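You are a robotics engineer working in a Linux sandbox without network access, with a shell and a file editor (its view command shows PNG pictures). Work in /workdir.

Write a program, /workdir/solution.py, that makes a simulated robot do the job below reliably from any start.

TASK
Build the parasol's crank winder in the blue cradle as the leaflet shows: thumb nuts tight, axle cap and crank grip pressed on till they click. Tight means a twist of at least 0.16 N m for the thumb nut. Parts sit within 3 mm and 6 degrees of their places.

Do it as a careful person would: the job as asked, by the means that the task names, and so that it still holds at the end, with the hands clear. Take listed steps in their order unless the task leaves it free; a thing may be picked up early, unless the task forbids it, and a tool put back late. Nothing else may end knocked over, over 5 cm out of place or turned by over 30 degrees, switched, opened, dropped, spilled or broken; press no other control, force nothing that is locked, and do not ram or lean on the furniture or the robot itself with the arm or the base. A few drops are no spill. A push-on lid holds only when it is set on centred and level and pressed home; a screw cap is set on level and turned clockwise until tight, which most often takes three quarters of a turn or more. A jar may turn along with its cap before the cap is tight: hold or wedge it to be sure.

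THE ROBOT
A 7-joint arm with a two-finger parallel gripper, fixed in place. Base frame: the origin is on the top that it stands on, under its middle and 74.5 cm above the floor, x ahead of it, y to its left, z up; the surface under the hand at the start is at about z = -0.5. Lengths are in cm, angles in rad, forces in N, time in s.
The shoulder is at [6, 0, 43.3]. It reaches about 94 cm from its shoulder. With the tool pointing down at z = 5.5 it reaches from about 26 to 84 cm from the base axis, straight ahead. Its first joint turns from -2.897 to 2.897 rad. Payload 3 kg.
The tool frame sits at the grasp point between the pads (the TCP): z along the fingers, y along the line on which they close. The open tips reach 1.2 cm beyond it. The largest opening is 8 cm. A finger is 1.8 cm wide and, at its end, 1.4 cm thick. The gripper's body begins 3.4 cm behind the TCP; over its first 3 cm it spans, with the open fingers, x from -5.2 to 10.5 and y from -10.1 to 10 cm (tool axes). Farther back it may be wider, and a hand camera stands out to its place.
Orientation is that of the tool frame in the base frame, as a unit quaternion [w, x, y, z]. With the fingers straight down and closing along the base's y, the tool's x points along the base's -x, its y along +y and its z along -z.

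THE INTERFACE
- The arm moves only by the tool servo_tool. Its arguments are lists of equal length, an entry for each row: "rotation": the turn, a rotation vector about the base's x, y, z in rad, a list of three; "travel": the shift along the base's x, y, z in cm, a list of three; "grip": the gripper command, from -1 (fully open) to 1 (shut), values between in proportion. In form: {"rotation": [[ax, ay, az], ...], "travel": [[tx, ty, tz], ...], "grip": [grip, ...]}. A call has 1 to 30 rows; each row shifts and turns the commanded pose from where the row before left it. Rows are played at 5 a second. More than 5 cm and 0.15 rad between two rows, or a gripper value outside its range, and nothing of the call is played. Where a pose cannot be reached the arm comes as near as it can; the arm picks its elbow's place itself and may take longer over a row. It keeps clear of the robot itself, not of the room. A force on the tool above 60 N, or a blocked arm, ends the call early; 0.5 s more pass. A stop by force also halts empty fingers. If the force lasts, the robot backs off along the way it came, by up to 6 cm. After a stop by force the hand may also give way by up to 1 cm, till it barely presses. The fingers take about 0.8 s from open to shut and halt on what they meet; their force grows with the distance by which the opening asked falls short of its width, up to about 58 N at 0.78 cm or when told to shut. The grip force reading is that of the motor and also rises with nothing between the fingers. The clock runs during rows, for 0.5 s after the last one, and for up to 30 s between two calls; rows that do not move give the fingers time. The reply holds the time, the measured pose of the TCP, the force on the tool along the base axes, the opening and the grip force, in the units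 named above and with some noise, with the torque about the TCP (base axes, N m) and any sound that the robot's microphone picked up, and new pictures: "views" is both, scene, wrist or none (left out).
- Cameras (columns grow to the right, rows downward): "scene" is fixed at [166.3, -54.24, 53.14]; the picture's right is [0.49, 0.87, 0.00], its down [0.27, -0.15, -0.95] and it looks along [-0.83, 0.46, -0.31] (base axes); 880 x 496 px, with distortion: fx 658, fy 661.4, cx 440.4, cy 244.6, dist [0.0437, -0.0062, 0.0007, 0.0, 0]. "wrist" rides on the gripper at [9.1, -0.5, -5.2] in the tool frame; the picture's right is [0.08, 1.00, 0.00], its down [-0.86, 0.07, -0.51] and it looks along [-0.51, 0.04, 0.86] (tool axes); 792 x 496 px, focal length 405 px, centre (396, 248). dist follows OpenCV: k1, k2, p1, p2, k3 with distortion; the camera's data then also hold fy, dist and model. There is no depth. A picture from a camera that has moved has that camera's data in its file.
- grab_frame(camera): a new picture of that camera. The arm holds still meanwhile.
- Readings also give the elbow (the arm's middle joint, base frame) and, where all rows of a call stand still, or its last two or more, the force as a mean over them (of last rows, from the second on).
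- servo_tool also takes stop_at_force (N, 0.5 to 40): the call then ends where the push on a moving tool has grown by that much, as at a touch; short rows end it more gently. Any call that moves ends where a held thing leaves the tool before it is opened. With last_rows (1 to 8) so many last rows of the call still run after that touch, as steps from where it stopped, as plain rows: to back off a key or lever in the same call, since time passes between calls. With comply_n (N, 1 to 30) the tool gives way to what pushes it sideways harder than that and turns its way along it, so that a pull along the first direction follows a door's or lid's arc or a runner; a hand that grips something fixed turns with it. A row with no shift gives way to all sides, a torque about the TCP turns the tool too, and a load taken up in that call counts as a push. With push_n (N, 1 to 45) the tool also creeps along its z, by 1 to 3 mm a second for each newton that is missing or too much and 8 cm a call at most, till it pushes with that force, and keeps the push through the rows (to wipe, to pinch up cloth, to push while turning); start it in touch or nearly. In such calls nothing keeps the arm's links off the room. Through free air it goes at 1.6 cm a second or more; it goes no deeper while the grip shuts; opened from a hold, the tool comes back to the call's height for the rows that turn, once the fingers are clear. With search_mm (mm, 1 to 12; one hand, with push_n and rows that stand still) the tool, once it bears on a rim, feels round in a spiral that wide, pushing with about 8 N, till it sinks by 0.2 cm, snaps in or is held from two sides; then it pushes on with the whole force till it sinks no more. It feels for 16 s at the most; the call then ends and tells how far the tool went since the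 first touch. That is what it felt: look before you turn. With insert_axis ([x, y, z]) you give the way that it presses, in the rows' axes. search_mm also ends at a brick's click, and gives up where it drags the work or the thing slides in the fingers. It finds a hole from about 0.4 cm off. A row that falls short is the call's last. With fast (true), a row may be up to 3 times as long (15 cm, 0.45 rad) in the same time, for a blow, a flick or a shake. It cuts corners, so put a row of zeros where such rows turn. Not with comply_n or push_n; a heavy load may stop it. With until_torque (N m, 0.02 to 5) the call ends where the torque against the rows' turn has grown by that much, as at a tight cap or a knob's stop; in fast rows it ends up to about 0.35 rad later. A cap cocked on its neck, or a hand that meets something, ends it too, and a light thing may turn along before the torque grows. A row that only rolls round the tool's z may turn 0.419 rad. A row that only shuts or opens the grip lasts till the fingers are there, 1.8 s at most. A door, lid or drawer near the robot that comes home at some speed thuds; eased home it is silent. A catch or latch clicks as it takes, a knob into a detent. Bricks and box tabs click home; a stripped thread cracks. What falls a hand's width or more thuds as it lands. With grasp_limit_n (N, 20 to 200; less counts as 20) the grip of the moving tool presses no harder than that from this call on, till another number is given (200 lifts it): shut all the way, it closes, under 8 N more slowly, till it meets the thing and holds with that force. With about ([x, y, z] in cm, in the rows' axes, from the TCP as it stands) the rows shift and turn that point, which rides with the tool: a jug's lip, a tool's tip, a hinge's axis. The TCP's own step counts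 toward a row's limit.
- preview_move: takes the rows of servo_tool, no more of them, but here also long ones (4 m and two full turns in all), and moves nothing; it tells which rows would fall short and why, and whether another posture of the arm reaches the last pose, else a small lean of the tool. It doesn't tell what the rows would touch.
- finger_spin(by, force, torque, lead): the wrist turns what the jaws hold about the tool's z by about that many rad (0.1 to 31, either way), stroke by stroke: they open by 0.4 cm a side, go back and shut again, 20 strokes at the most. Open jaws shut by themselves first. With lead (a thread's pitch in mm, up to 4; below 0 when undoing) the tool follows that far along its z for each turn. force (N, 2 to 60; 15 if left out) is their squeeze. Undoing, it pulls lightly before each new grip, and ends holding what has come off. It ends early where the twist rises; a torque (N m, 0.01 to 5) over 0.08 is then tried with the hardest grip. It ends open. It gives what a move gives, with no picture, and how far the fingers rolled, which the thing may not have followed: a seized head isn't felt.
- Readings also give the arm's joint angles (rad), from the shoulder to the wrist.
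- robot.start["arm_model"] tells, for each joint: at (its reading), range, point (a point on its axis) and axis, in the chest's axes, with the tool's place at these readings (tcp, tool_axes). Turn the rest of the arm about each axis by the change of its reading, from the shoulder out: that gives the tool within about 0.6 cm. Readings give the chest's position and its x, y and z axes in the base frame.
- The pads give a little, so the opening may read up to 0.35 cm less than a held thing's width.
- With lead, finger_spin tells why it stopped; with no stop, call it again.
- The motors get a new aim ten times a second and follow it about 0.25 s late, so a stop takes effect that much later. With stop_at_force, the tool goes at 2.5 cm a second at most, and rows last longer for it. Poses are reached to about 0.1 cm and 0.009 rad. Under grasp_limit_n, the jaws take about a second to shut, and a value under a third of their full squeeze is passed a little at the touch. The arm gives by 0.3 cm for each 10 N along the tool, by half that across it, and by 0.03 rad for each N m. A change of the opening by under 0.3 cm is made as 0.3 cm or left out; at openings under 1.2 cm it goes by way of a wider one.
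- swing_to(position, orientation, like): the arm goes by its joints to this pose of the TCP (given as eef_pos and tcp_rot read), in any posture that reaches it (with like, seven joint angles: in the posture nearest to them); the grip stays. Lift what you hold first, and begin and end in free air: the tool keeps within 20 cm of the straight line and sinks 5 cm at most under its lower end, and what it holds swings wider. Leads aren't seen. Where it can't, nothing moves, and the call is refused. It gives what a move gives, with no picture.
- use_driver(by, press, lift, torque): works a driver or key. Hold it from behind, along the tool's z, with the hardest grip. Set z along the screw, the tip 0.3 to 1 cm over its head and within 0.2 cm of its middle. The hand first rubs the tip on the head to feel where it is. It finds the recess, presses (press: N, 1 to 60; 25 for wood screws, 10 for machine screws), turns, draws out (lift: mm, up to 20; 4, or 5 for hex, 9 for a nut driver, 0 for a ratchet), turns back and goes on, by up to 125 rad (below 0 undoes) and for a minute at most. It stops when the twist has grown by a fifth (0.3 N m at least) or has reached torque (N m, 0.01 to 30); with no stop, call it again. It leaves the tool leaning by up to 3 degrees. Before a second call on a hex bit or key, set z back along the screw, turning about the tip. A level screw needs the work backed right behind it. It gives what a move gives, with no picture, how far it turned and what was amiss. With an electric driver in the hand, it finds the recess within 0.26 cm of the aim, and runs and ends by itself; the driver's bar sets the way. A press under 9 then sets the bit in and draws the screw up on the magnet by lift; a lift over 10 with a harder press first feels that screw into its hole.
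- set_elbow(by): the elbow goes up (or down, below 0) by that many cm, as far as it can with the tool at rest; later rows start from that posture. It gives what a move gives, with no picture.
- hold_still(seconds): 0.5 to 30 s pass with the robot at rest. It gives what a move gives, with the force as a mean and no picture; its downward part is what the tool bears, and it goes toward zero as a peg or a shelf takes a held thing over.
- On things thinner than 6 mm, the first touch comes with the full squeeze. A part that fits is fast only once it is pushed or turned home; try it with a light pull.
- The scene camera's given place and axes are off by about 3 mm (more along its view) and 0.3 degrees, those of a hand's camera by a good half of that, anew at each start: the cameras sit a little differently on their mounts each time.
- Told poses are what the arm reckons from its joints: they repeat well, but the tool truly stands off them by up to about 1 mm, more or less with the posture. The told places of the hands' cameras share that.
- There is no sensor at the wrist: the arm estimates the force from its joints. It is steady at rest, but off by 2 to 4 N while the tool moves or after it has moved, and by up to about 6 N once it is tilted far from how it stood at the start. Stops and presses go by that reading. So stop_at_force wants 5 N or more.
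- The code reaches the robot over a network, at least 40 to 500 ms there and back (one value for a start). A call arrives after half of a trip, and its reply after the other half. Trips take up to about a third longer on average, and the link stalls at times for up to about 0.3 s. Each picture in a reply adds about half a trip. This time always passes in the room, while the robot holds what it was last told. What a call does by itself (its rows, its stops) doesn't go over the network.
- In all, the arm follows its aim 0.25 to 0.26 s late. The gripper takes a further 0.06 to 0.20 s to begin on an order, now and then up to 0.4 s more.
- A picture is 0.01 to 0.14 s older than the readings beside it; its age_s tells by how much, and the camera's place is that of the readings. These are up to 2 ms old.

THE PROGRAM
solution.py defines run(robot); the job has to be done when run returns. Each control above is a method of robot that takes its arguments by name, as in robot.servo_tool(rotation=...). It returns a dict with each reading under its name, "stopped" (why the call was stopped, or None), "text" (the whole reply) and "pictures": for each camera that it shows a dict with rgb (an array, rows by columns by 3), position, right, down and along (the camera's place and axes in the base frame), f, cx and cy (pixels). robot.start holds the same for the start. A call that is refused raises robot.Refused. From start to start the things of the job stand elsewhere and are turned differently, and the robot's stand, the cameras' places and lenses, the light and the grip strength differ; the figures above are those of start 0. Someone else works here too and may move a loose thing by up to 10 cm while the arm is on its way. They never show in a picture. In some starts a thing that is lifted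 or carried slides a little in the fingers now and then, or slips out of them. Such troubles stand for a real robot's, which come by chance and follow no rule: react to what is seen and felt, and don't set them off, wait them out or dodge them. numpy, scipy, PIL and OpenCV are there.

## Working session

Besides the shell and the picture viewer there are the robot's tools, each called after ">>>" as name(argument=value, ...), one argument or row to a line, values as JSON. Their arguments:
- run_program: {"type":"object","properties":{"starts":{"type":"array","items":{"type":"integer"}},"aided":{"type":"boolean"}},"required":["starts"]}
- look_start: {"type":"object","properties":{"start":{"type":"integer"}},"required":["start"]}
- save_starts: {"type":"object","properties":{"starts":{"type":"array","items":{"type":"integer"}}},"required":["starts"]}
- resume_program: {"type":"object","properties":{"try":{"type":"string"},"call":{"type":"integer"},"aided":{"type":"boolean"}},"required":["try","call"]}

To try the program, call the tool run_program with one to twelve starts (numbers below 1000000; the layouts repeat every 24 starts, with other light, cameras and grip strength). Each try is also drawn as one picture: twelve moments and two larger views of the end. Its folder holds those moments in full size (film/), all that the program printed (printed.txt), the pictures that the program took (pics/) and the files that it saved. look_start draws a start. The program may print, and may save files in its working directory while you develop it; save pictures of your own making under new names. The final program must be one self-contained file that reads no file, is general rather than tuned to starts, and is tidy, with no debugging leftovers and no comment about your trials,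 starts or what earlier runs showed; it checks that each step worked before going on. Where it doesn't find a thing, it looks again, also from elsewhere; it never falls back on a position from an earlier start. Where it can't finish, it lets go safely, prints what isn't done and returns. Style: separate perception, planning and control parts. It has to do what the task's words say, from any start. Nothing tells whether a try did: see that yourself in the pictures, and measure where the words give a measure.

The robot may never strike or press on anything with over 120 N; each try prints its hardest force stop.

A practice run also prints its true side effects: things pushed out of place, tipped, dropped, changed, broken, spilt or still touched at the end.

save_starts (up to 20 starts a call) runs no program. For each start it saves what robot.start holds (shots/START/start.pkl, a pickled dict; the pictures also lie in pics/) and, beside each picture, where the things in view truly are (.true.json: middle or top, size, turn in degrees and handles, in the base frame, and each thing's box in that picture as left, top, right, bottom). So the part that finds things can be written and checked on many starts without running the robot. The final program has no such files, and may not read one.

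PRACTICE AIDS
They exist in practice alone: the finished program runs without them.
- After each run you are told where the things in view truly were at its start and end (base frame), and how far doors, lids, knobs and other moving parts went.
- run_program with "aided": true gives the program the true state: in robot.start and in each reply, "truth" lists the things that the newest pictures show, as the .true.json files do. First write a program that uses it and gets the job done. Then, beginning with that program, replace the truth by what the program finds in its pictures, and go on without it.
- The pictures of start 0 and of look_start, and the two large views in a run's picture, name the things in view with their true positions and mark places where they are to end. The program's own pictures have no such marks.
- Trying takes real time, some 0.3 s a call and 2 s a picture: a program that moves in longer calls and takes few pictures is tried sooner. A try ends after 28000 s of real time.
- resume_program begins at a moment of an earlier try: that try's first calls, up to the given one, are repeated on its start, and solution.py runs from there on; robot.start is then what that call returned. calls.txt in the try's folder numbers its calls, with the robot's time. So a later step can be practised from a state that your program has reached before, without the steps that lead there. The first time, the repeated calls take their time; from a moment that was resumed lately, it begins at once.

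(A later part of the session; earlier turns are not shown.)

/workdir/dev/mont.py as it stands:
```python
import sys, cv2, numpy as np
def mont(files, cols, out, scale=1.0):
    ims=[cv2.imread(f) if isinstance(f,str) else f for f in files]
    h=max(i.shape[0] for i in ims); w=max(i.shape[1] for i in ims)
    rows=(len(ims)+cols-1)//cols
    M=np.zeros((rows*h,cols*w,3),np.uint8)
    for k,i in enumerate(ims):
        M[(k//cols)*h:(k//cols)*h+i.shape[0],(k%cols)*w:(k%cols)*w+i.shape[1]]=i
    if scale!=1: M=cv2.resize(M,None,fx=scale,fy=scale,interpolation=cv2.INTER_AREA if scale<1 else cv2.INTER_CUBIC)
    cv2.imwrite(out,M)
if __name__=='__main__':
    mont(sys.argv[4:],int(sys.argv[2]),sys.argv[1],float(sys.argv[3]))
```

View /workdir/view/m1.png

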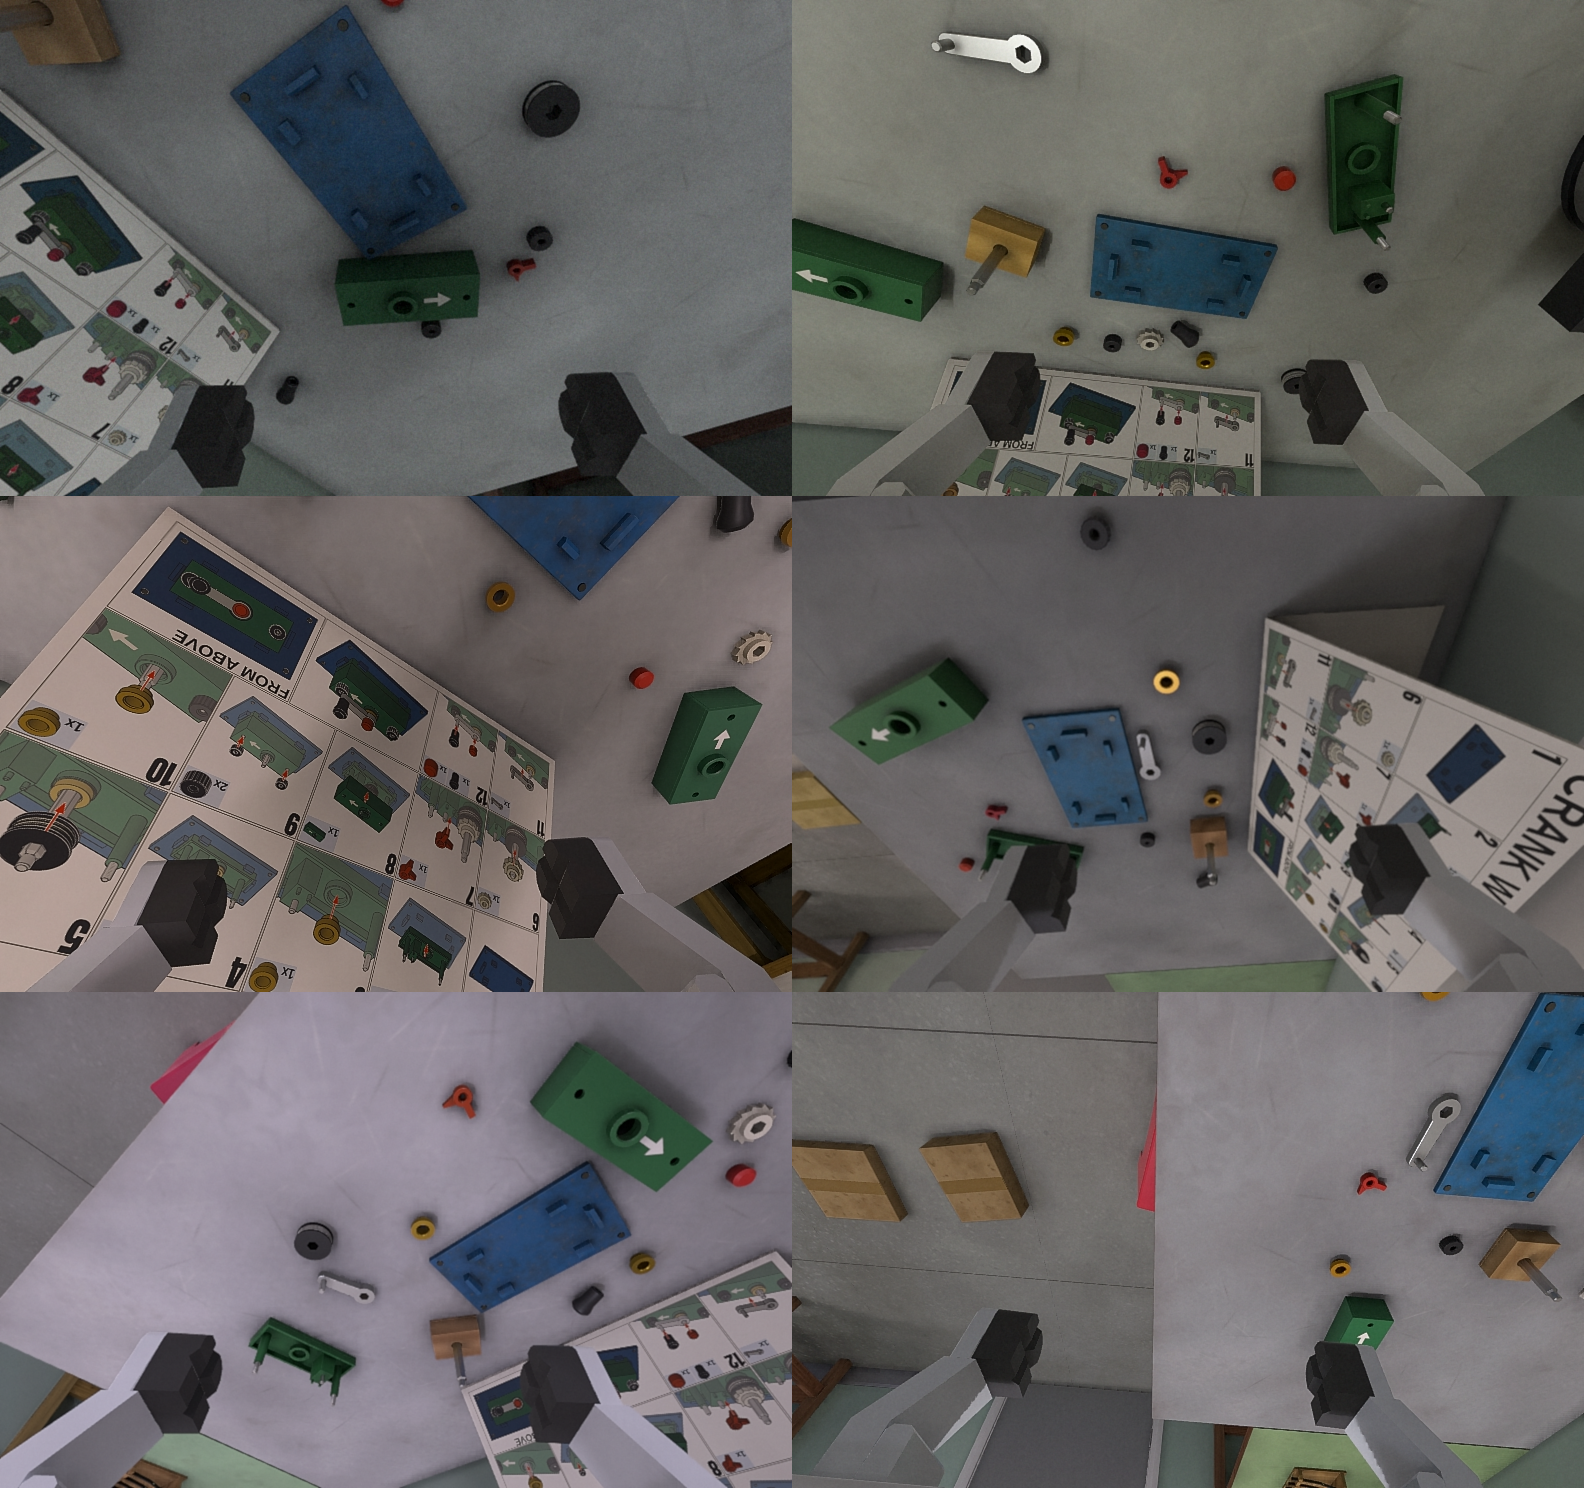

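View /workdir/view/m2.png

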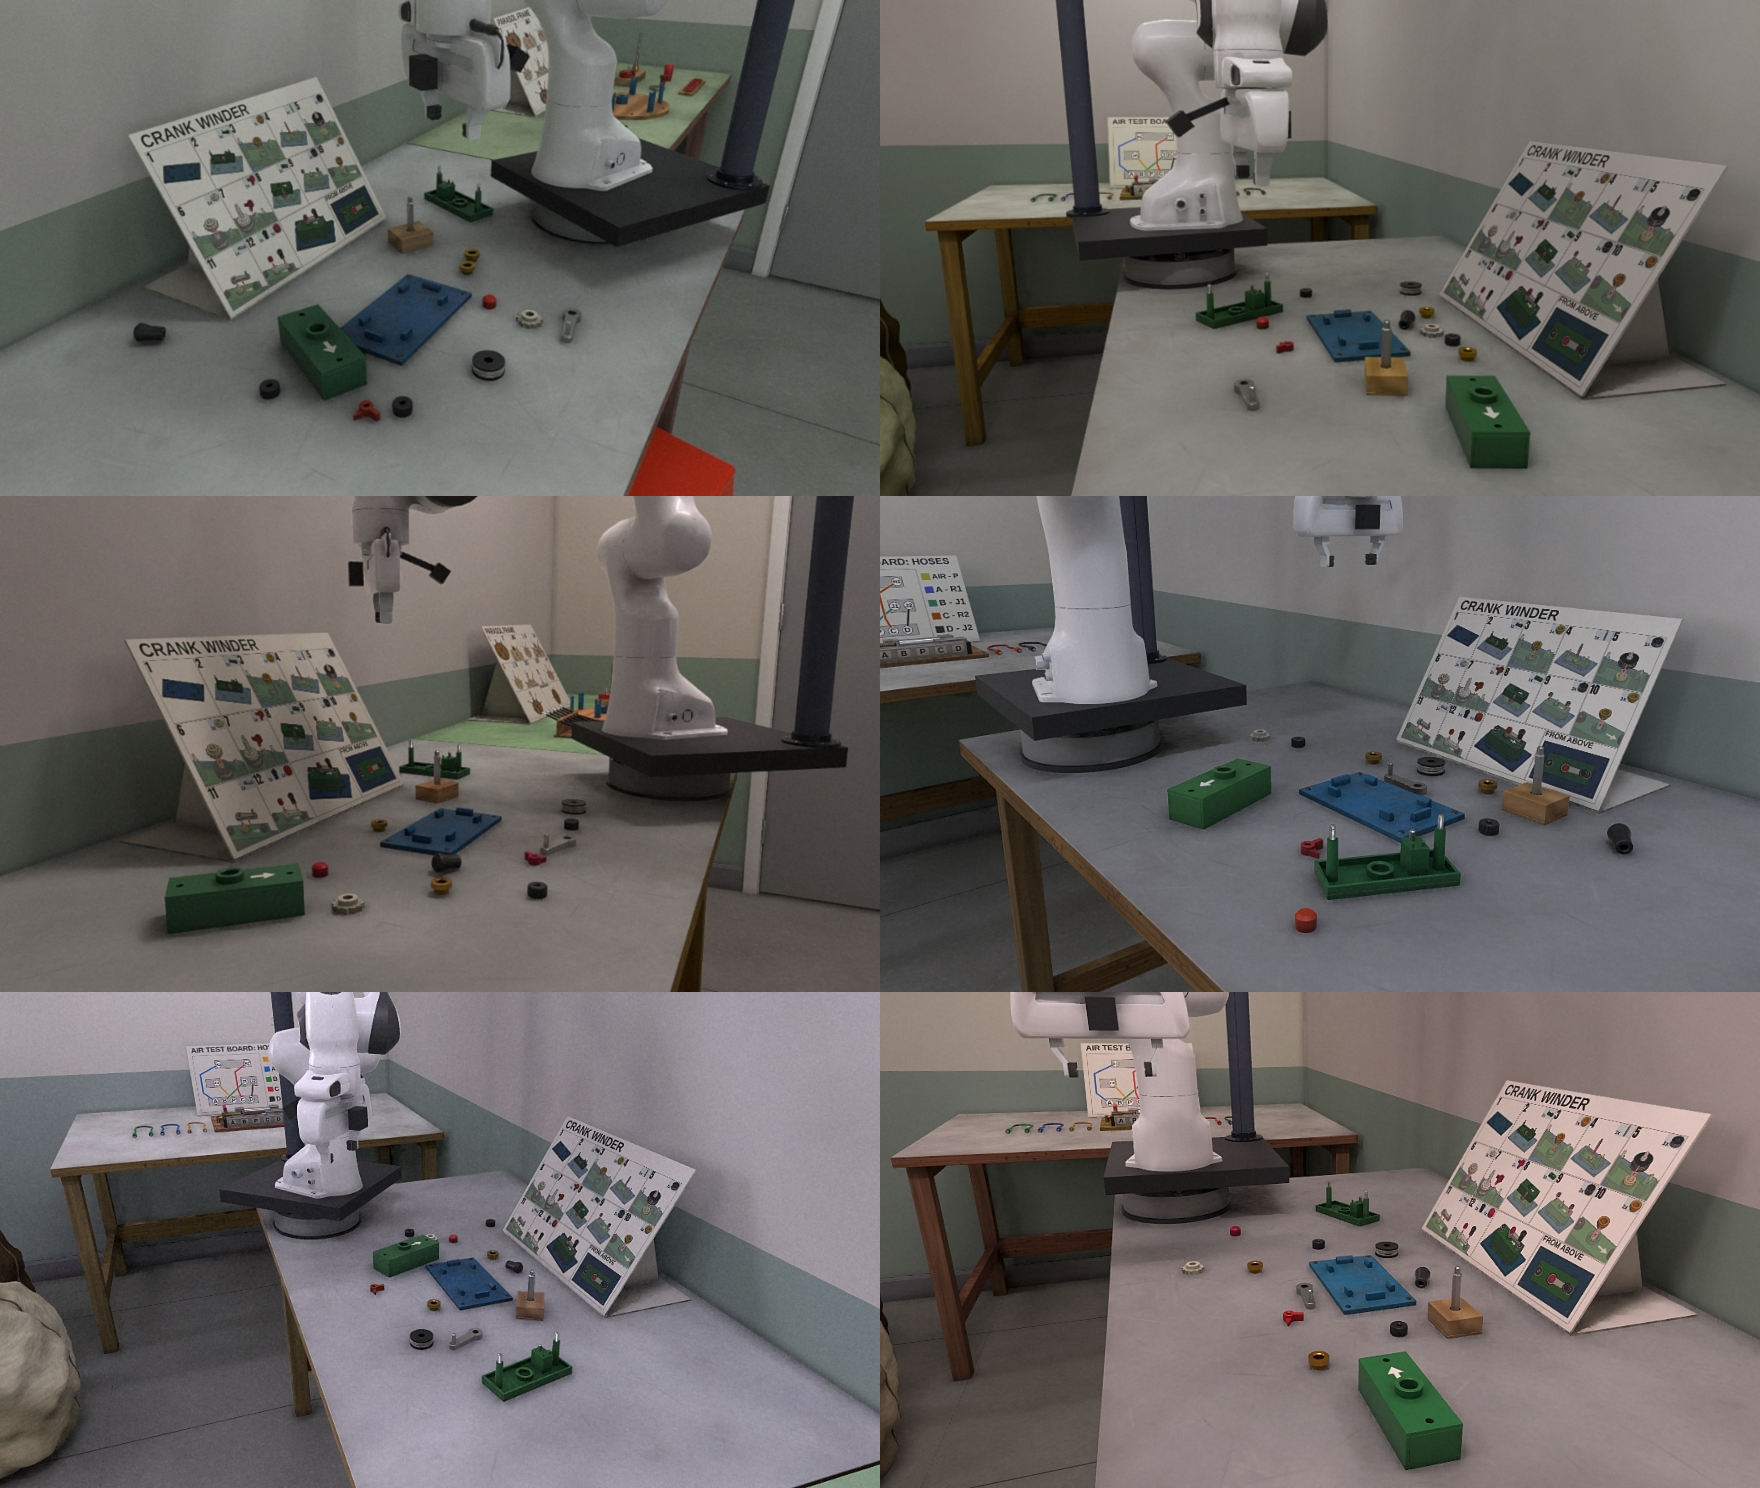

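```bash
cd /workdir && python3 - <<'EOF'
import json,pickle,numpy as np,collections
R=collections.defaultdict(list)
for s in range(24):
    t=json.load(open(f'/workdir/shots/{s}/pics/000_scene.true.json'))['things']
    t2=json.load(open(f'/workdir/shots/{s}/pics/000_wrist.true.json'))['things']
    names=set(x['name'] for x in t+t2)
    line=f"{s:2d} sc={t[0]['size'][0]/13.6:.3f} z={t[0]['foot_top_z'][0]:.1f} "
    for x in t[:13]:
        r=np.hypot(x['centre'][0]-6,x['centre'][1])
        line+=f"{x['name'].split()[-1][:4]}:{r:.0f}" + (f"/t{x['tilt']}" if x['tilt'] else '')+' '
    for x in t[13:]:
        line+=f" | {x['name'][:5]} {x['centre'][:2]} {x['yaw']}" if x['name']!='wooden axle block' else ''
    print(line)
EOF
python3 dev/mont.py view/m2.png 3 0.75 shots/{7,8,9,10,11,12,13,14,15,16,17,18}/pics/000_scene.png
```

```text
 0 sc=1.000 z=-0.5 case:79 bush:34 axle:71 spoo:45 whee:44 pawl:33 hood:58 bush:45 arm:58 nut:64 nut:83 cap:50 grip:43/t83  | leafl [60.9, 42.5] -2.0
 1 sc=1.074 z=-0.2 case:22 bush:27 axle:31 spoo:49 whee:35 pawl:64 hood:59 bush:24 arm:36 nut:68 nut:60 cap:34 grip:75/t83  | leafl [57.3, -16.3] -150.0
 2 sc=1.007 z=-0.7 case:31 bush:51 axle:65 spoo:43 whee:56 pawl:48 hood:81 bush:65 arm:63 nut:60 nut:27 cap:38 grip:51/t83 
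 3 sc=1.000 z=-0.5 case:41 bush:62 axle:39 spoo:22 whee:72 pawl:47 hood:81 bush:53 arm:41 nut:57 nut:31 cap:68 grip:56/t83  | leafl [71.1, 2.9] -126.0
 4 sc=1.066 z=-0.9 case:58 bush:43 axle:67 spoo:52 whee:27 pawl:48 hood:29 bush:60 arm:49 nut:62 nut:32 cap:59 grip:77/t83  | leafl [46.9, 53.1] -1.0
 5 sc=1.081 z=-0.6 case:78 bush:50 axle:63 spoo:61 whee:27 pawl:39 hood:30 bush:44 arm:64 nut:20 nut:40 cap:32 grip:51/t83 
 6 sc=1.007 z=-0.9 case:35 bush:36 axle:69 spoo:47 whee:31 pawl:55 hood:81 bush:67 arm:50 nut:35 nut:65 cap:18 grip:58/t83 
 7 sc=1.066 z=-0.1 case:31 bush:32 axle:62 spoo:35 whee:24 pawl:70 hood:79 bush:39 arm:73 nut:71 nut:45 cap:29 grip:60/t83 
 8 sc=1.000 z=-0.3 case:70 bush:78 axle:38 spoo:51 whee:70 pawl:17 hood:42 bush:80 arm:54 nut:32 nut:40 cap:84 grip:81/t83 
 9 sc=0.971 z=-0.8 case:46 bush:30 axle:70 spoo:65 whee:36 pawl:43 hood:82 bush:83 arm:49 nut:45 nut:37 cap:61 grip:42/t83 
10 sc=0.993 z=-0.4 case:84 bush:48 axle:74 spoo:64 whee:67 pawl:58 hood:43 bush:53 arm:74 nut:69 nut:66 cap:66 grip:32/t83  | leafl [63.0, 55.7] 6.0
11 sc=0.926 z=-0.4 case:36 bush:51 axle:67 spoo:24 whee:42 pawl:57 hood:75 bush:24 arm:58 nut:72 nut:37 cap:63 grip:47/t83  | leafl [72.7, -10.8] -47.0
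12 sc=1.081 z=-0.9 case:82 bush:33 axle:64 spoo:44 whee:55 pawl:61 hood:24 bush:58 arm:79 nut:32 nut:27 cap:30 grip:52/t83  | leafl [66.5, 2.5] -33.0
13 sc=1.074 z=-0.2 case:75 bush:52 axle:61 spoo:38 whee:31 pawl:38 hood:33 bush:51 arm:43/t90 nut:30 nut:51 cap:17 grip:78/t83  | leafl [37.6, 51.4] 7.0
14 sc=1.059 z=-0.1 case:39 bush:29 axle:65 spoo:24 whee:31 pawl:66 hood:78 bush:41 arm:83 nut:51 nut:56 cap:30 grip:38/t83  | leafl [61.7, -46.8] -78.0
15 sc=1.000 z=-0.4 case:34 bush:42 axle:52 spoo:35 whee:54 pawl:23 hood:64 bush:24 arm:60 nut:80 nut:50 cap:34 grip:49/t83 
16 sc=0.926 z=-0.2 case:37 bush:28 axle:66 spoo:50 whee:34 pawl:54 hood:80 bush:38 arm:61 nut:38 nut:47 cap:53 grip:80/t83 
17 sc=0.949 z=-0.1 case:78 bush:20 axle:34 spoo:38 whee:50 pawl:54 hood:38 bush:33 arm:21 nut:58 nut:44 cap:44 grip:54/t83  | leafl [56.2, 23.9] -105.0
18 sc=1.074 z=-0.4 case:49 bush:29 axle:67 spoo:40 whee:43 pawl:30 hood:36 bush:79 arm:63 nut:31 nut:49 cap:22 grip:57/t83  | leafl [57.8, 41.0] -12.0
19 sc=0.941 z=-0.6 case:51 bush:25 axle:66 spoo:47 whee:72 pawl:51 hood:41 bush:33 arm:62 nut:33 nut:27 cap:28 grip:23/t83  | leafl [72.5, 6.2] -42.0
20 sc=1.066 z=-0.2 case:33 bush:61 axle:50 spoo:40 whee:63 pawl:70 hood:85 bush:53 arm:39 nut:38 nut:44 cap:64 grip:29/t83 
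21 sc=1.029 z=-0.1 case:46 bush:28 axle:61 spoo:34 whee:57 pawl:54 hood:77 bush:36 arm:81 nut:29 nut:30 cap:32 grip:43/t83  | leafl [66.7, -6.7] -56.0
22 sc=0.971 z=-0.8 case:82 bush:44 axle:71 spoo:48 whee:32 pawl:47 hood:43 bush:23 arm:56 nut:25 nut:34 cap:52 grip:57/t83  | leafl [71.2, 7.0] -36.0
23 sc=1.000 z=-0.7 case:82 bush:29 axle:62 spoo:38 whee:27 pawl:37 hood:30 bush:46 arm:52 nut:33 nut:46 cap:44 grip:41/t83  | leafl [49.5, 36.5] -3.0
```

View /workdir/view/m2.png

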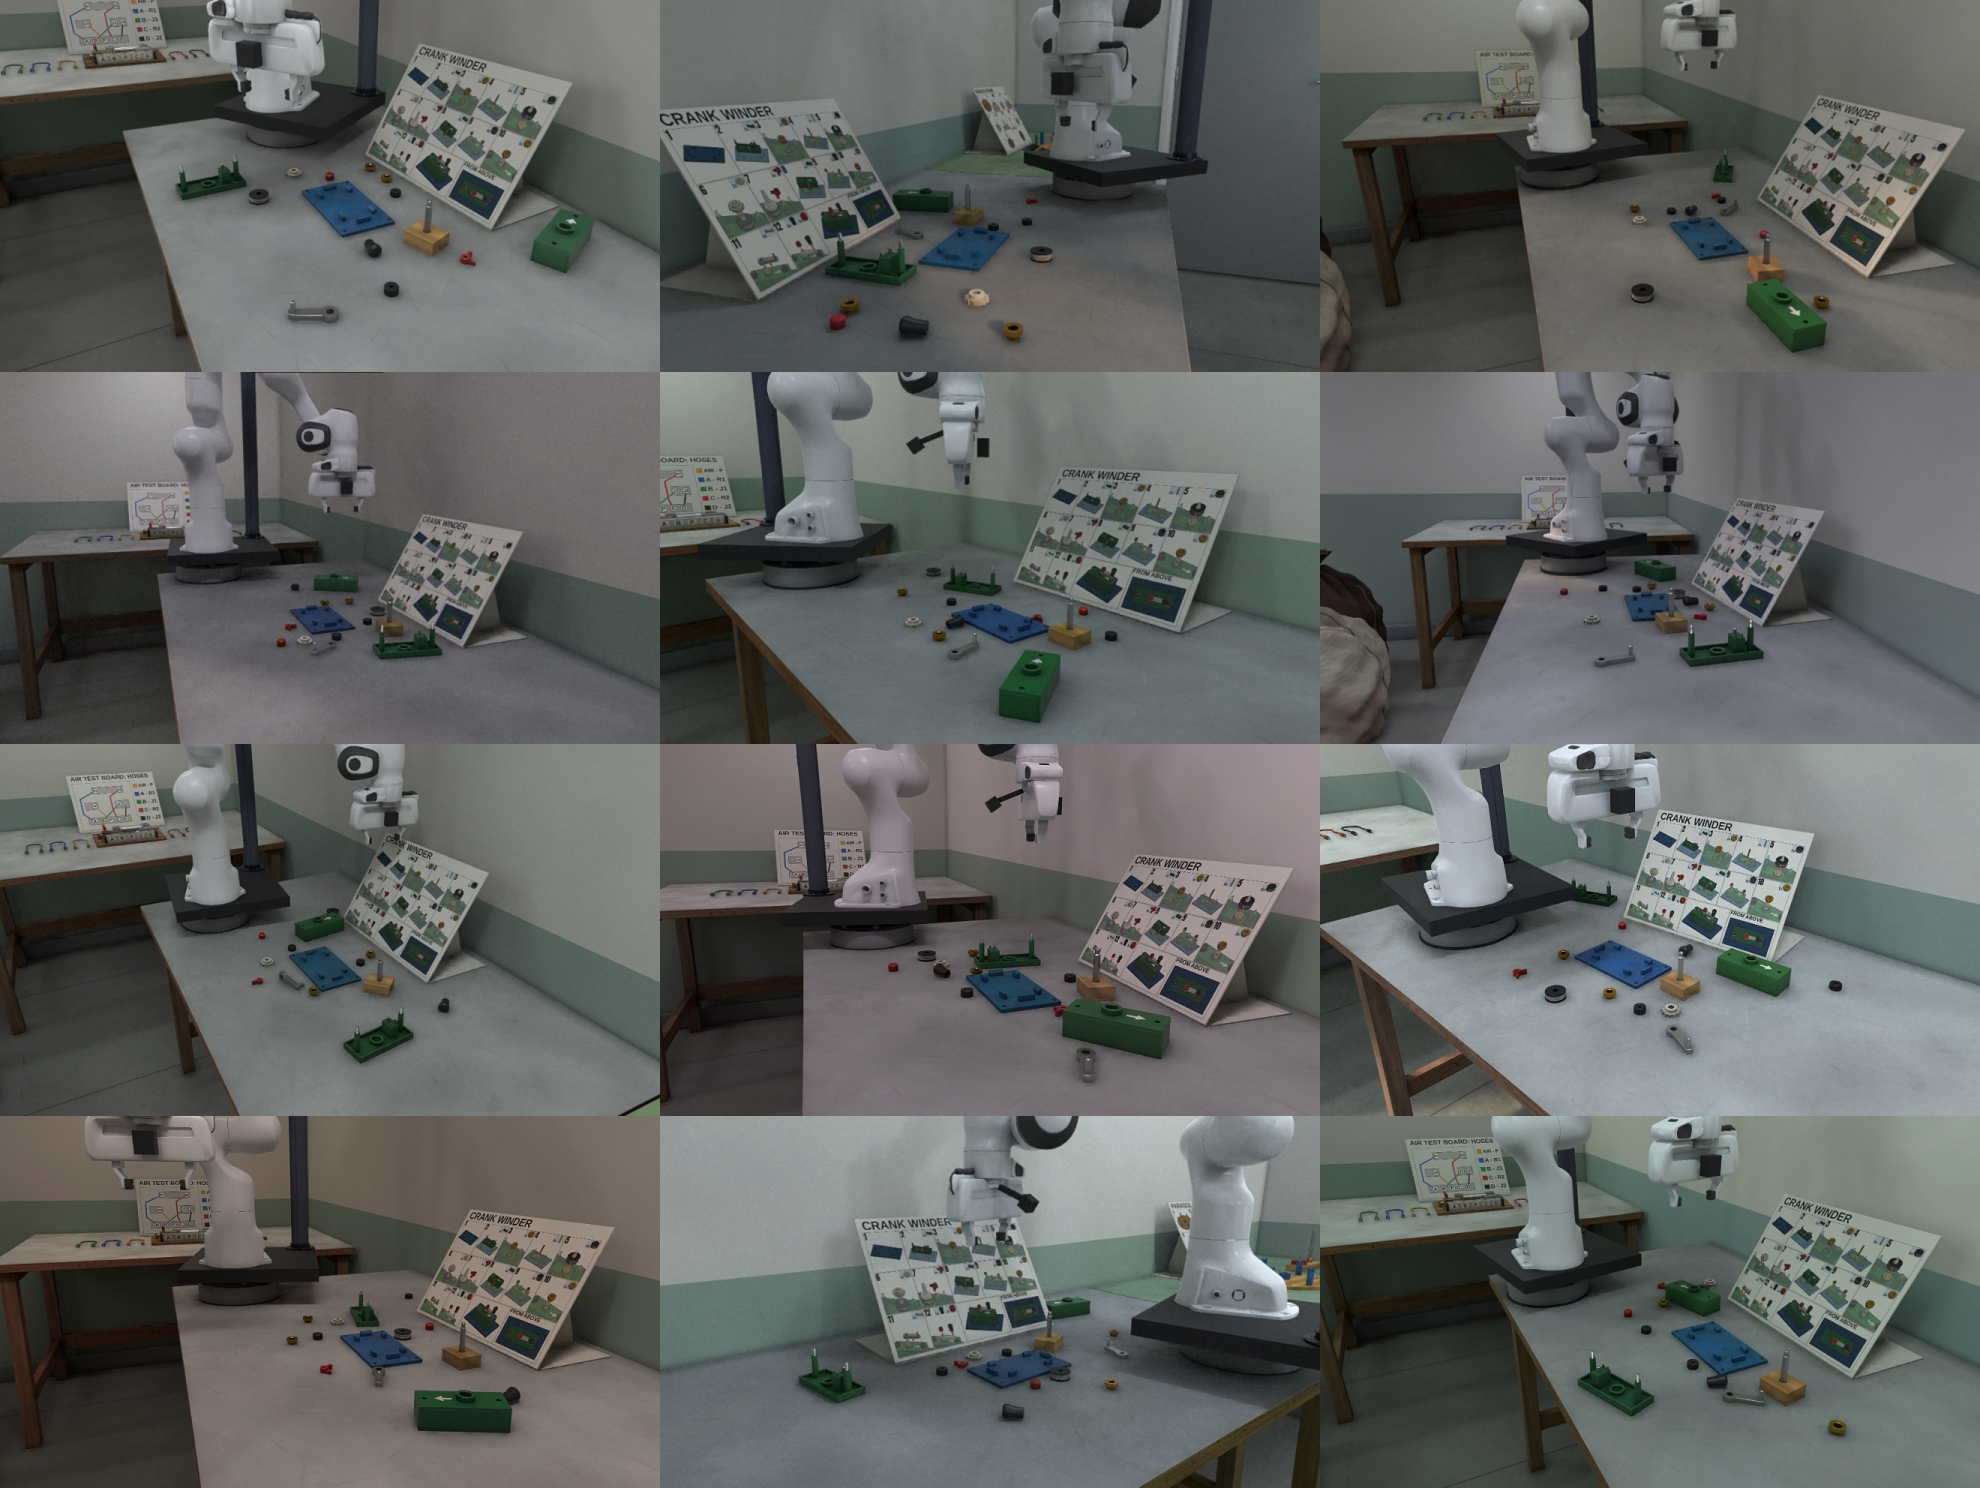

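```bash
cd /workdir && cat > dev/base0.py <<'EOF'
import numpy as np, json, pickle
from scipy.spatial.transform import Rotation as Rot
def q2R(q): return Rot.from_quat([q[1],q[2],q[3],q[0]]).as_matrix()
def R2q(R):
    q=Rot.from_matrix(R).as_quat(); return [q[3],q[0],q[1],q[2]]
def unit(v): v=np.asarray(v,float); return v/np.linalg.norm(v)
def down(yaw):
    """tool pointing down, tool x along yaw"""
    x=np.array([np.cos(yaw),np.sin(yaw),0]); z=np.array([0,0,-1.]); return np.c_[x,np.cross(z,x),z]
class Arm:
    def __init__(s,robot):
        s.r=robot; s.last=robot.start; s.grip=-1.0
        s.p=np.array(robot.start['eef_pos'],float); s.R=q2R(robot.start['tcp_rot'])
        pics=robot.start.get('pictures') or {}
        c=pics['wrist'] if 'wrist' in pics else robot.grab_frame(camera='wrist')['pictures']['wrist']
        s.cam_t=s.R.T@(np.array(c['position'])-s.p); s.cam_R=s.R.T@np.c_[c['right'],c['down'],c['along']]
    def upd(s,r):
        s.last=r; s.p=np.array(r['eef_pos'],float); s.R=q2R(r['tcp_rot']); return r
    def move(s,p,R=None,grip=None,step=4.5,views='none',settle=1,**kw):
        R=s.R if R is None else R
        if grip is not None: s.grip=grip
        d=np.asarray(p,float)-s.p; w=Rot.from_matrix(R@s.R.T).as_rotvec()
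        n=int(max(1,np.ceil(np.linalg.norm(d)/step),np.ceil(np.linalg.norm(w)/0.14)))
        rows=[(list(w/n),list(d/n))]*n+[([0,0,0],[0,0,0])]*settle
        while rows:
            a,rows=rows[:30],rows[30:]
            r=s.upd(s.r.servo_tool(rotation=[x[0] for x in a],travel=[x[1] for x in a],grip=[s.grip]*len(a),views=views if not rows else 'none',**kw))
            if r['stopped']: print('STOP',r['stopped']); break
        return r
    def campose(s,pos,along,down_hint):
        z=unit(along); y=unit(down_hint-z*(z@down_hint)); x=np.cross(y,z)
        R=np.c_[x,y,z]@s.cam_R.T
        return np.asarray(pos)-R@s.cam_t,R
EOF
cat dev/base0.py > solution.py; cat >> solution.py <<'EOF'
def run(robot):
    a=Arm(robot)
    print([x for x in dir(robot) if not x.startswith('_')])
    print(robot.start.keys())
    c=np.array([60.9,40.0,12.1]); n=unit([0,-0.85,0.52]); up=unit([0,0.52,0.85]); ex=np.array([1.,0,0])
    r=a.move([58,15,40],down(-np.pi/2-0.01),views='both')
    print(r['text']); print(r.keys())
    p,R=a.campose(c+n*34+up*5,-n,up)
    r=a.move(p,R,views='both'); print(r['text'])
    for v in (7,0,-7):
        for u in ((-12,0,12) if v else (12,0,-12)):
            p,R=a.campose(c+n*18+up*(v+3)+ex*u,-n,up)
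            r=a.move(p,R,views='wrist',settle=2); print(p,r['eef_pos'])
    print(r['text'])
    print(r['truth'])
EOF
```

```text
(no output)
```

>>> run_program(
  starts=[0],
  aided=true,
)

```text
start 0: the program ran to its end; ended at 22 s after 11 calls; force stops 0; side effects: none; picture: runs/003_start0/film.png
truly, at the start (base frame, cm): green winder case middle [85.3, -0.9, 2.8], turned -65.0 degrees; brass bush middle [34.5, 18.6, 0.2], turned 53.0 degrees; hex axle middle [75.0, 16.3, 4.0], turned -59.0 degrees; cord spool middle [51.2, 1.6, 0.3], turned 104.0 degrees; ratchet wheel middle [39.9, 28.4, 0.1], turned 32.0 degrees; red pawl middle [37.5, 9.7, 0.0], turned 21.0 degrees; green hood middle [58.5, 25.3, 1.9], turned 148.0 degrees; brass bush middle [31.0, 37.0, 0.2], turned 158.0 degrees; crank arm middle [63.5, -0.2, 0.9], turned -163.0 degrees; thumb nut middle [70.4, 0.4, 0.1], turned -105.0 degrees; thumb nut middle [85.8, 24.0, 0.1], turned 89.0 degrees; red axle cap middle [56.1, 0.4, 0.2], turned -128.0 degrees; crank grip middle [45.6, 17.3, 0.6], turned -98.0 degrees; leaflet middle [60.9, 42.5, 12.1], turned -2.0 degrees
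truly, at the end (base frame, cm): green winder case middle [85.3, -0.9, 2.8], turned -65.0 degrees; brass bush middle [34.5, 18.6, 0.2], turned 53.0 degrees; hex axle middle [75.0, 16.3, 4.0], turned -59.0 degrees; cord spool middle [51.2, 1.6, 0.3], turned 104.0 degrees; ratchet wheel middle [39.9, 28.4, 0.1], turned 32.0 degrees; red pawl middle [37.5, 9.7, 0.0], turned 21.0 degrees; green hood middle [58.5, 25.3, 1.9], turned 148.0 degrees; brass bush middle [31.0, 37.0, 0.2], turned 158.0 degrees; crank arm middle [63.5, -0.2, 0.9], turned -163.0 degrees; thumb nut middle [70.4, 0.4, 0.1], turned -105.0 degrees; thumb nut middle [85.8, 24.0, 0.1], turned 89.0 degrees; red axle cap middle [56.1, 0.4, 0.2], turned -128.0 degrees; crank grip middle [45.6, 17.3, 0.6], turned -98.0 degrees; leaflet middle [60.9, 42.5, 12.1], turned -2.0 degrees; wooden axle block middle [75.0, 16.3, 0.8], turned -28.0 degrees
3.03, 17.65]
[73.27506    32.98515982 17.65806161] [73.19, 32.97, 17.61]
time: 21.6
eef_pos: [73.19, 32.97, 17.61]
tcp_rot: [0.164, -0.657, 0.715, 0.175]
contact_force: [-0.3, -1.1, 0.4]
mean force: [0.18, -1.25, 0.67]
wrist_torque: [0.13, 0.01, -0.17]
opening: 8.0
gripper_force: 0.1
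joint angles: [0.396, 0.888, -0.005, 1.443, 0.698, 0.738, -1.604]
elbow: [33.41, 11.39, 56.9]
joints allow a turn about the tool's z of: [3.84, -2.793]
chest position: [-0.01, 0.01, 43.27]
chest axes: [[1.0, 0.0, 0.0], [0.0, 1.0, 0.0], [0.0, 0.0, 1.0]]
[{'name': 'green winder case', 'centre': [85.3, -0.9, 2.8], 'size': [13.6, 5.6, 6.5], 'yaw': -65.0, 'tilt': 0, 'foot_top_z': [-0.5, 6.0]}, {'name': 'brass bush', 'centre': [34.5, 18.6, 0.2], 'size': [2.5, 2.5, 1.4], 'yaw': 53.0, 'tilt': 0, 'foot_top_z': [-0.5, 0.9]}, {'name': 'hex axle', 'centre': [75.0, 16.3, 4.0], 'size': [1.0, 1.2, 8.2], 'yaw': -59.0, 'tilt': 0, 'foot_top_z': [-0.1, 8.1]}, {'name': 'cord spool', 'centre': [51.2, 1.6, 0.3], 'size': [4.0, 4.0, 1.6], 'yaw': 104.0, 'tilt': 0, 'foot_top_z': [-0.5, 1.1]}, {'name': 'ratchet wheel', 'centre': [39.9, 28.4, 0.1], 'size': [3.5, 3.5, 1.3], 'yaw': 32.0, 'tilt': 0, 'foot_top_z': [-0.5, 0.8]}, {'name': 'red pawl', 'centre': [37.5, 9.7, 0.0], 'size': [2.7, 2.8, 1.1], 'yaw': 21.0, 'tilt': 0, 'foot_top_z': [-0.5, 0.6]}, {'name': 'green hood', 'centre': [58.5, 25.3, 1.9], 'size': [13.6, 5.6, 4.9], 'yaw': 148.0, 'tilt': 0, 'foot_top_z': [-0.5, 4.4]}, {'name': 'brass bush', 'centre': [31.0, 37.0, 0.2], 'size': [2.5, 2.5, 1.4], 'yaw': 158.0, 'tilt': 0, 'foot_top_z': [-0.5, 0.9]}, {'name': 'crank arm', 'centre': [63.5, -0.2, 0.9], 'size': [7.1, 2.6, 2.8], 'yaw': -163.0, 'tilt': 0, 'foot_top_z': [-0.5, 2.3]}, {'name': 'thumb nut', 'centre': [70.4, 0.4, 0.1], 'size': [2.2, 2.2, 1.3], 'yaw': -105.0, 'tilt': 0, 'foot_top_z': [-0.5, 0.8]}, {'name': 'thumb nut', 'centre': [85.8, 24.0, 0.1], 'size': [2.2, 2.2, 1.3], 'yaw': 89.0, 'tilt': 0, 'foot_top_z': [-0.5, 0.8]}, {'name': 'red axle cap', 'centre': [56.1, 0.4, 0.2], 'size': [2.0, 2.0, 1.5], 'yaw': -128.0, 'tilt': 0, 'foot_top_z':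 [-0.5, 1.0]}, {'name': 'crank grip', 'centre': [45.6, 17.3, 0.6], 'size': [2.4, 2.4, 3.5], 'yaw': -98.0, 'tilt': 83, 'foot_top_z': [-0.8, 2.0]}, {'name': 'leaflet', 'centre': [60.9, 42.5, 12.1], 'size': [40.0, 18.4, 25.3], 'yaw': -2.0, 'tilt': 0, 'foot_top_z': [-0.5, 24.8]}, {'name': 'wooden axle block', 'centre': [75.0, 16.3, 0.8], 'size': [6.0, 5.0, 2.6], 'yaw': -28.0, 'tilt': 0, 'foot_top_z': [-0.5, 2.1]}]
```

```bash
cd /workdir && ls runs/003_start0 runs/003_start0/pics runs/003_start0/film; cat runs/003_start0/calls.txt | cut -c1-200; head -40 runs/003_start0/printed.txt | cut -c1-400; python3 - <<'EOF'
import cv2,glob
for f in sorted(glob.glob('/workdir/runs/003_start0/pics/*wrist.png')):
    im=cv2.imread(f)[::-1,::-1]
    cv2.imwrite('/workdir/view/L'+f.split('/')[-1][:3]+'.png',cv2.resize(im,None,fx=2,fy=2,interpolation=cv2.INTER_CUBIC))
EOF
ls view
```

```text
runs/003_start0:
calls.txt
film
film.png
pics
printed.txt
solution.py

runs/003_start0/film:
00_0s.png
01_3s.png
02_3s.png
03_5s.png
04_5s.png
05_11s.png
06_11s.png
07_16s.png
08_16s.png
09_22s.png
10_22s.png
11_22s.png

runs/003_start0/pics:
000_scene.json
000_scene.png
000_wrist.json
000_wrist.png
001_scene.json
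001_scene.png
001_wrist.json
001_wrist.png
002_scene.json
002_scene.png
002_wrist.json
002_wrist.png
003_wrist.json
003_wrist.png
004_wrist.json
004_wrist.png
005_wrist.json
005_wrist.png
007_wrist.json
007_wrist.png
008_wrist.json
008_wrist.png
009_wrist.json
009_wrist.png
011_wrist.json
011_wrist.png
012_wrist.json
012_wrist.png
013_wrist.json
013_wrist.png
1 3.2 s servo_tool
2 5.1 s servo_tool
3 7.5 s servo_tool
4 9.3 s servo_tool
5 11.1 s servo_tool
6 12.7 s servo_tool
7 14.5 s servo_tool
8 16.3 s servo_tool
9 17.9 s servo_tool
10 19.7 s servo_tool
11 21.6 s servo_tool
['Refused', 'start']
dict_keys(['stopped', 'text', 'time', 'eef_pos', 'tcp_rot', 'contact_force', 'wrist_torque', 'opening', 'gripper_force', 'joint angles', 'elbow', 'chest position', 'chest axes', 'truth', 'pictures', 'arm_model'])
time: 3.2
eef_pos: [57.97, 14.98, 39.99]
tcp_rot: [-0.002, -0.704, 0.71, 0.001]
contact_force: [-0.6, -0.5, 0.7]
wrist_torque: [0.06, -0.07, 0.02]
opening: 8.0
gripper_force: 0.0
joint angles: [0.44, 0.014, -0.159, 2.135, 0.002, 0.997, -1.283]
elbow: [14.3, 2.51, 74.8]
joints allow a turn about the tool's z of: [3.316, -2.269]
chest position: [-0.01, 0.01, 43.27]
chest axes: [[1.0, 0.0, 0.0], [0.0, 1.0, 0.0], [0.0, 0.0, 1.0]]
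dict_keys(['stopped', 'text', 'time', 'eef_pos', 'tcp_rot', 'contact_force', 'wrist_torque', 'opening', 'gripper_force', 'joint angles', 'elbow', "joints allow a turn about the tool's z of", 'chest position', 'chest axes', 'truth', 'pictures'])
time: 5.1
eef_pos: [61.25, 23.97, 33.7]
tcp_rot: [0.164, -0.655, 0.717, 0.176]
contact_force: [0.5, -1.6, -0.5]
wrist_torque: [0.39, -0.07, -0.19]
opening: 8.0
gripper_force: 0.0
joint angles: [0.387, 0.222, -0.07, 2.086, 0.691, 0.792, -1.644]
elbow: [20.08, 5.1, 72.3]
joints allow a turn about the tool's z of: [3.84, -1.92]
chest position: [-0.01, 0.01, 43.27]
chest axes: [[1.0, 0.0, 0.0], [0.0, 1.0, 0.0], [0.0, 0.0, 1.0]]
[49.27506    40.29114226 29.6005329 ] [49.3, 40.34, 29.58]
[61.27506    40.29114226 29.6005329 ] [61.33, 40.2, 29.61]
[73.27506    40.29114226 29.6005329 ] [73.14, 40.27, 29.6]
[73.27506    36.63815104 23.62929725] [73.41, 36.65, 23.68]
[61.27506    36.63815104 23.62929725] [61.23, 36.68, 23.55]
[49.27506    36.63815104 23.62929725] [49.29, 36.63, 23.72]
[49.27506    32.98515982 17.65806161] [49.31, 32.95, 17.63]
[61.27506    32.98515982 17.65806161] [61.3, 33.03, 17.65]
[73.27506    32.98515982 17.65806161] [73.19, 32.97, 17.61]
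time: 21.6
eef_pos: [73.19, 32.97, 17.61]
tcp_rot: [0.164, -0.657, 0.715, 0.175]
contact_force: [-0.3, -1.1, 0.4]
L000.png
L001.png
L002.png
L003.png
L004.png
L005.png
L007.png
L008.png
L009.png
L011.png
L012.png
L013.png
m1.png
m2.png
```

View /workdir/runs/003_start0/film.png

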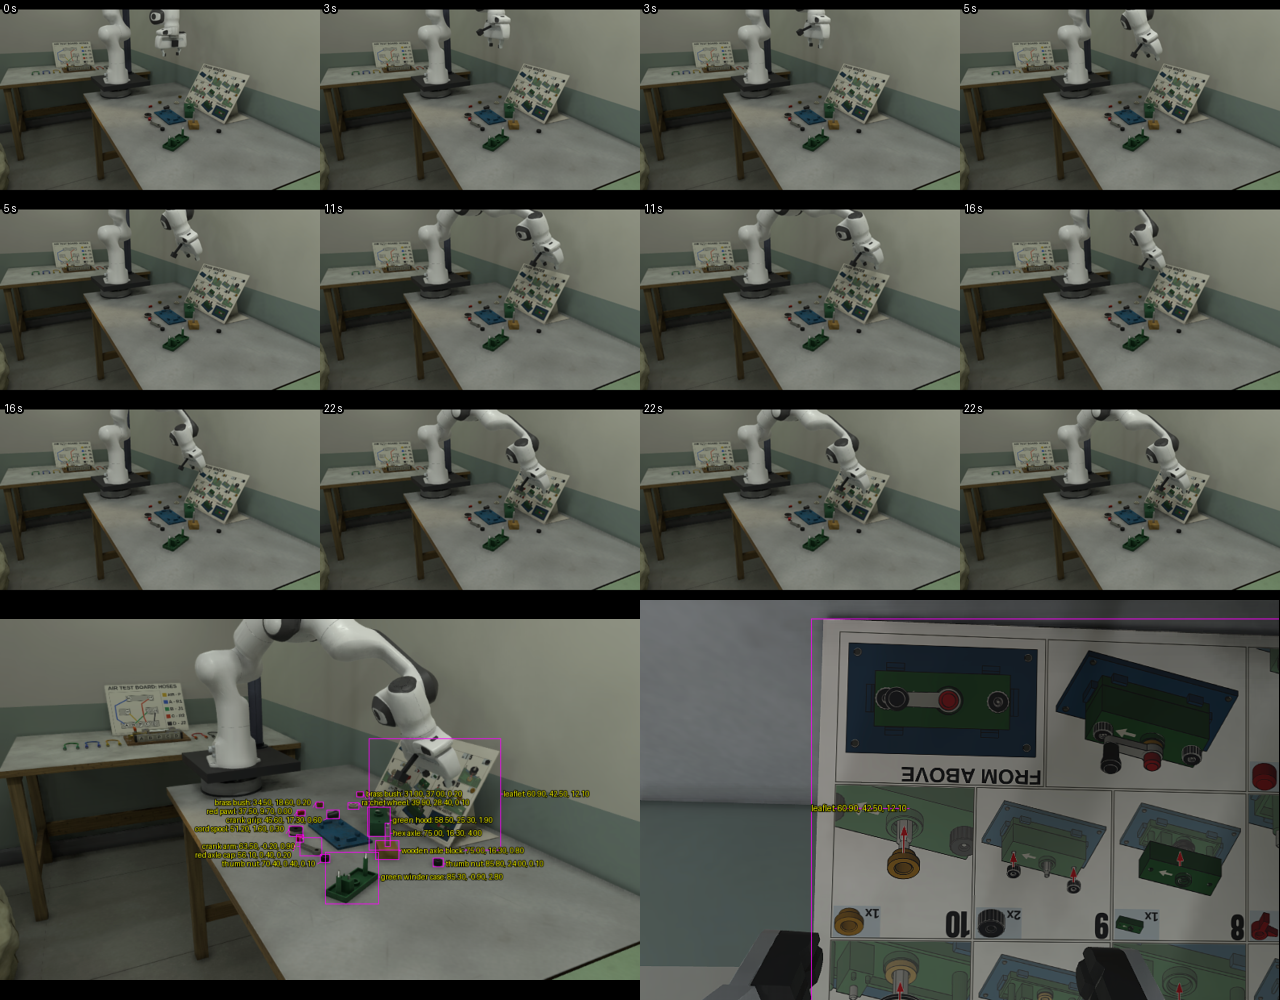

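```bash
cd /workdir && python3 - <<'EOF'
import cv2,glob,numpy as np
for f in sorted(glob.glob('/workdir/runs/003_start0/pics/*wrist.png')):
    im=cv2.imread(f)[::-1,::-1]
    im=np.clip(im*1.7,0,255).astype(np.uint8)
    cv2.imwrite('/workdir/view/L'+f.split('/')[-1][:3]+'.png',cv2.resize(im,None,fx=2,fy=2,interpolation=cv2.INTER_CUBIC))
EOF
```

```text
(no output)
```

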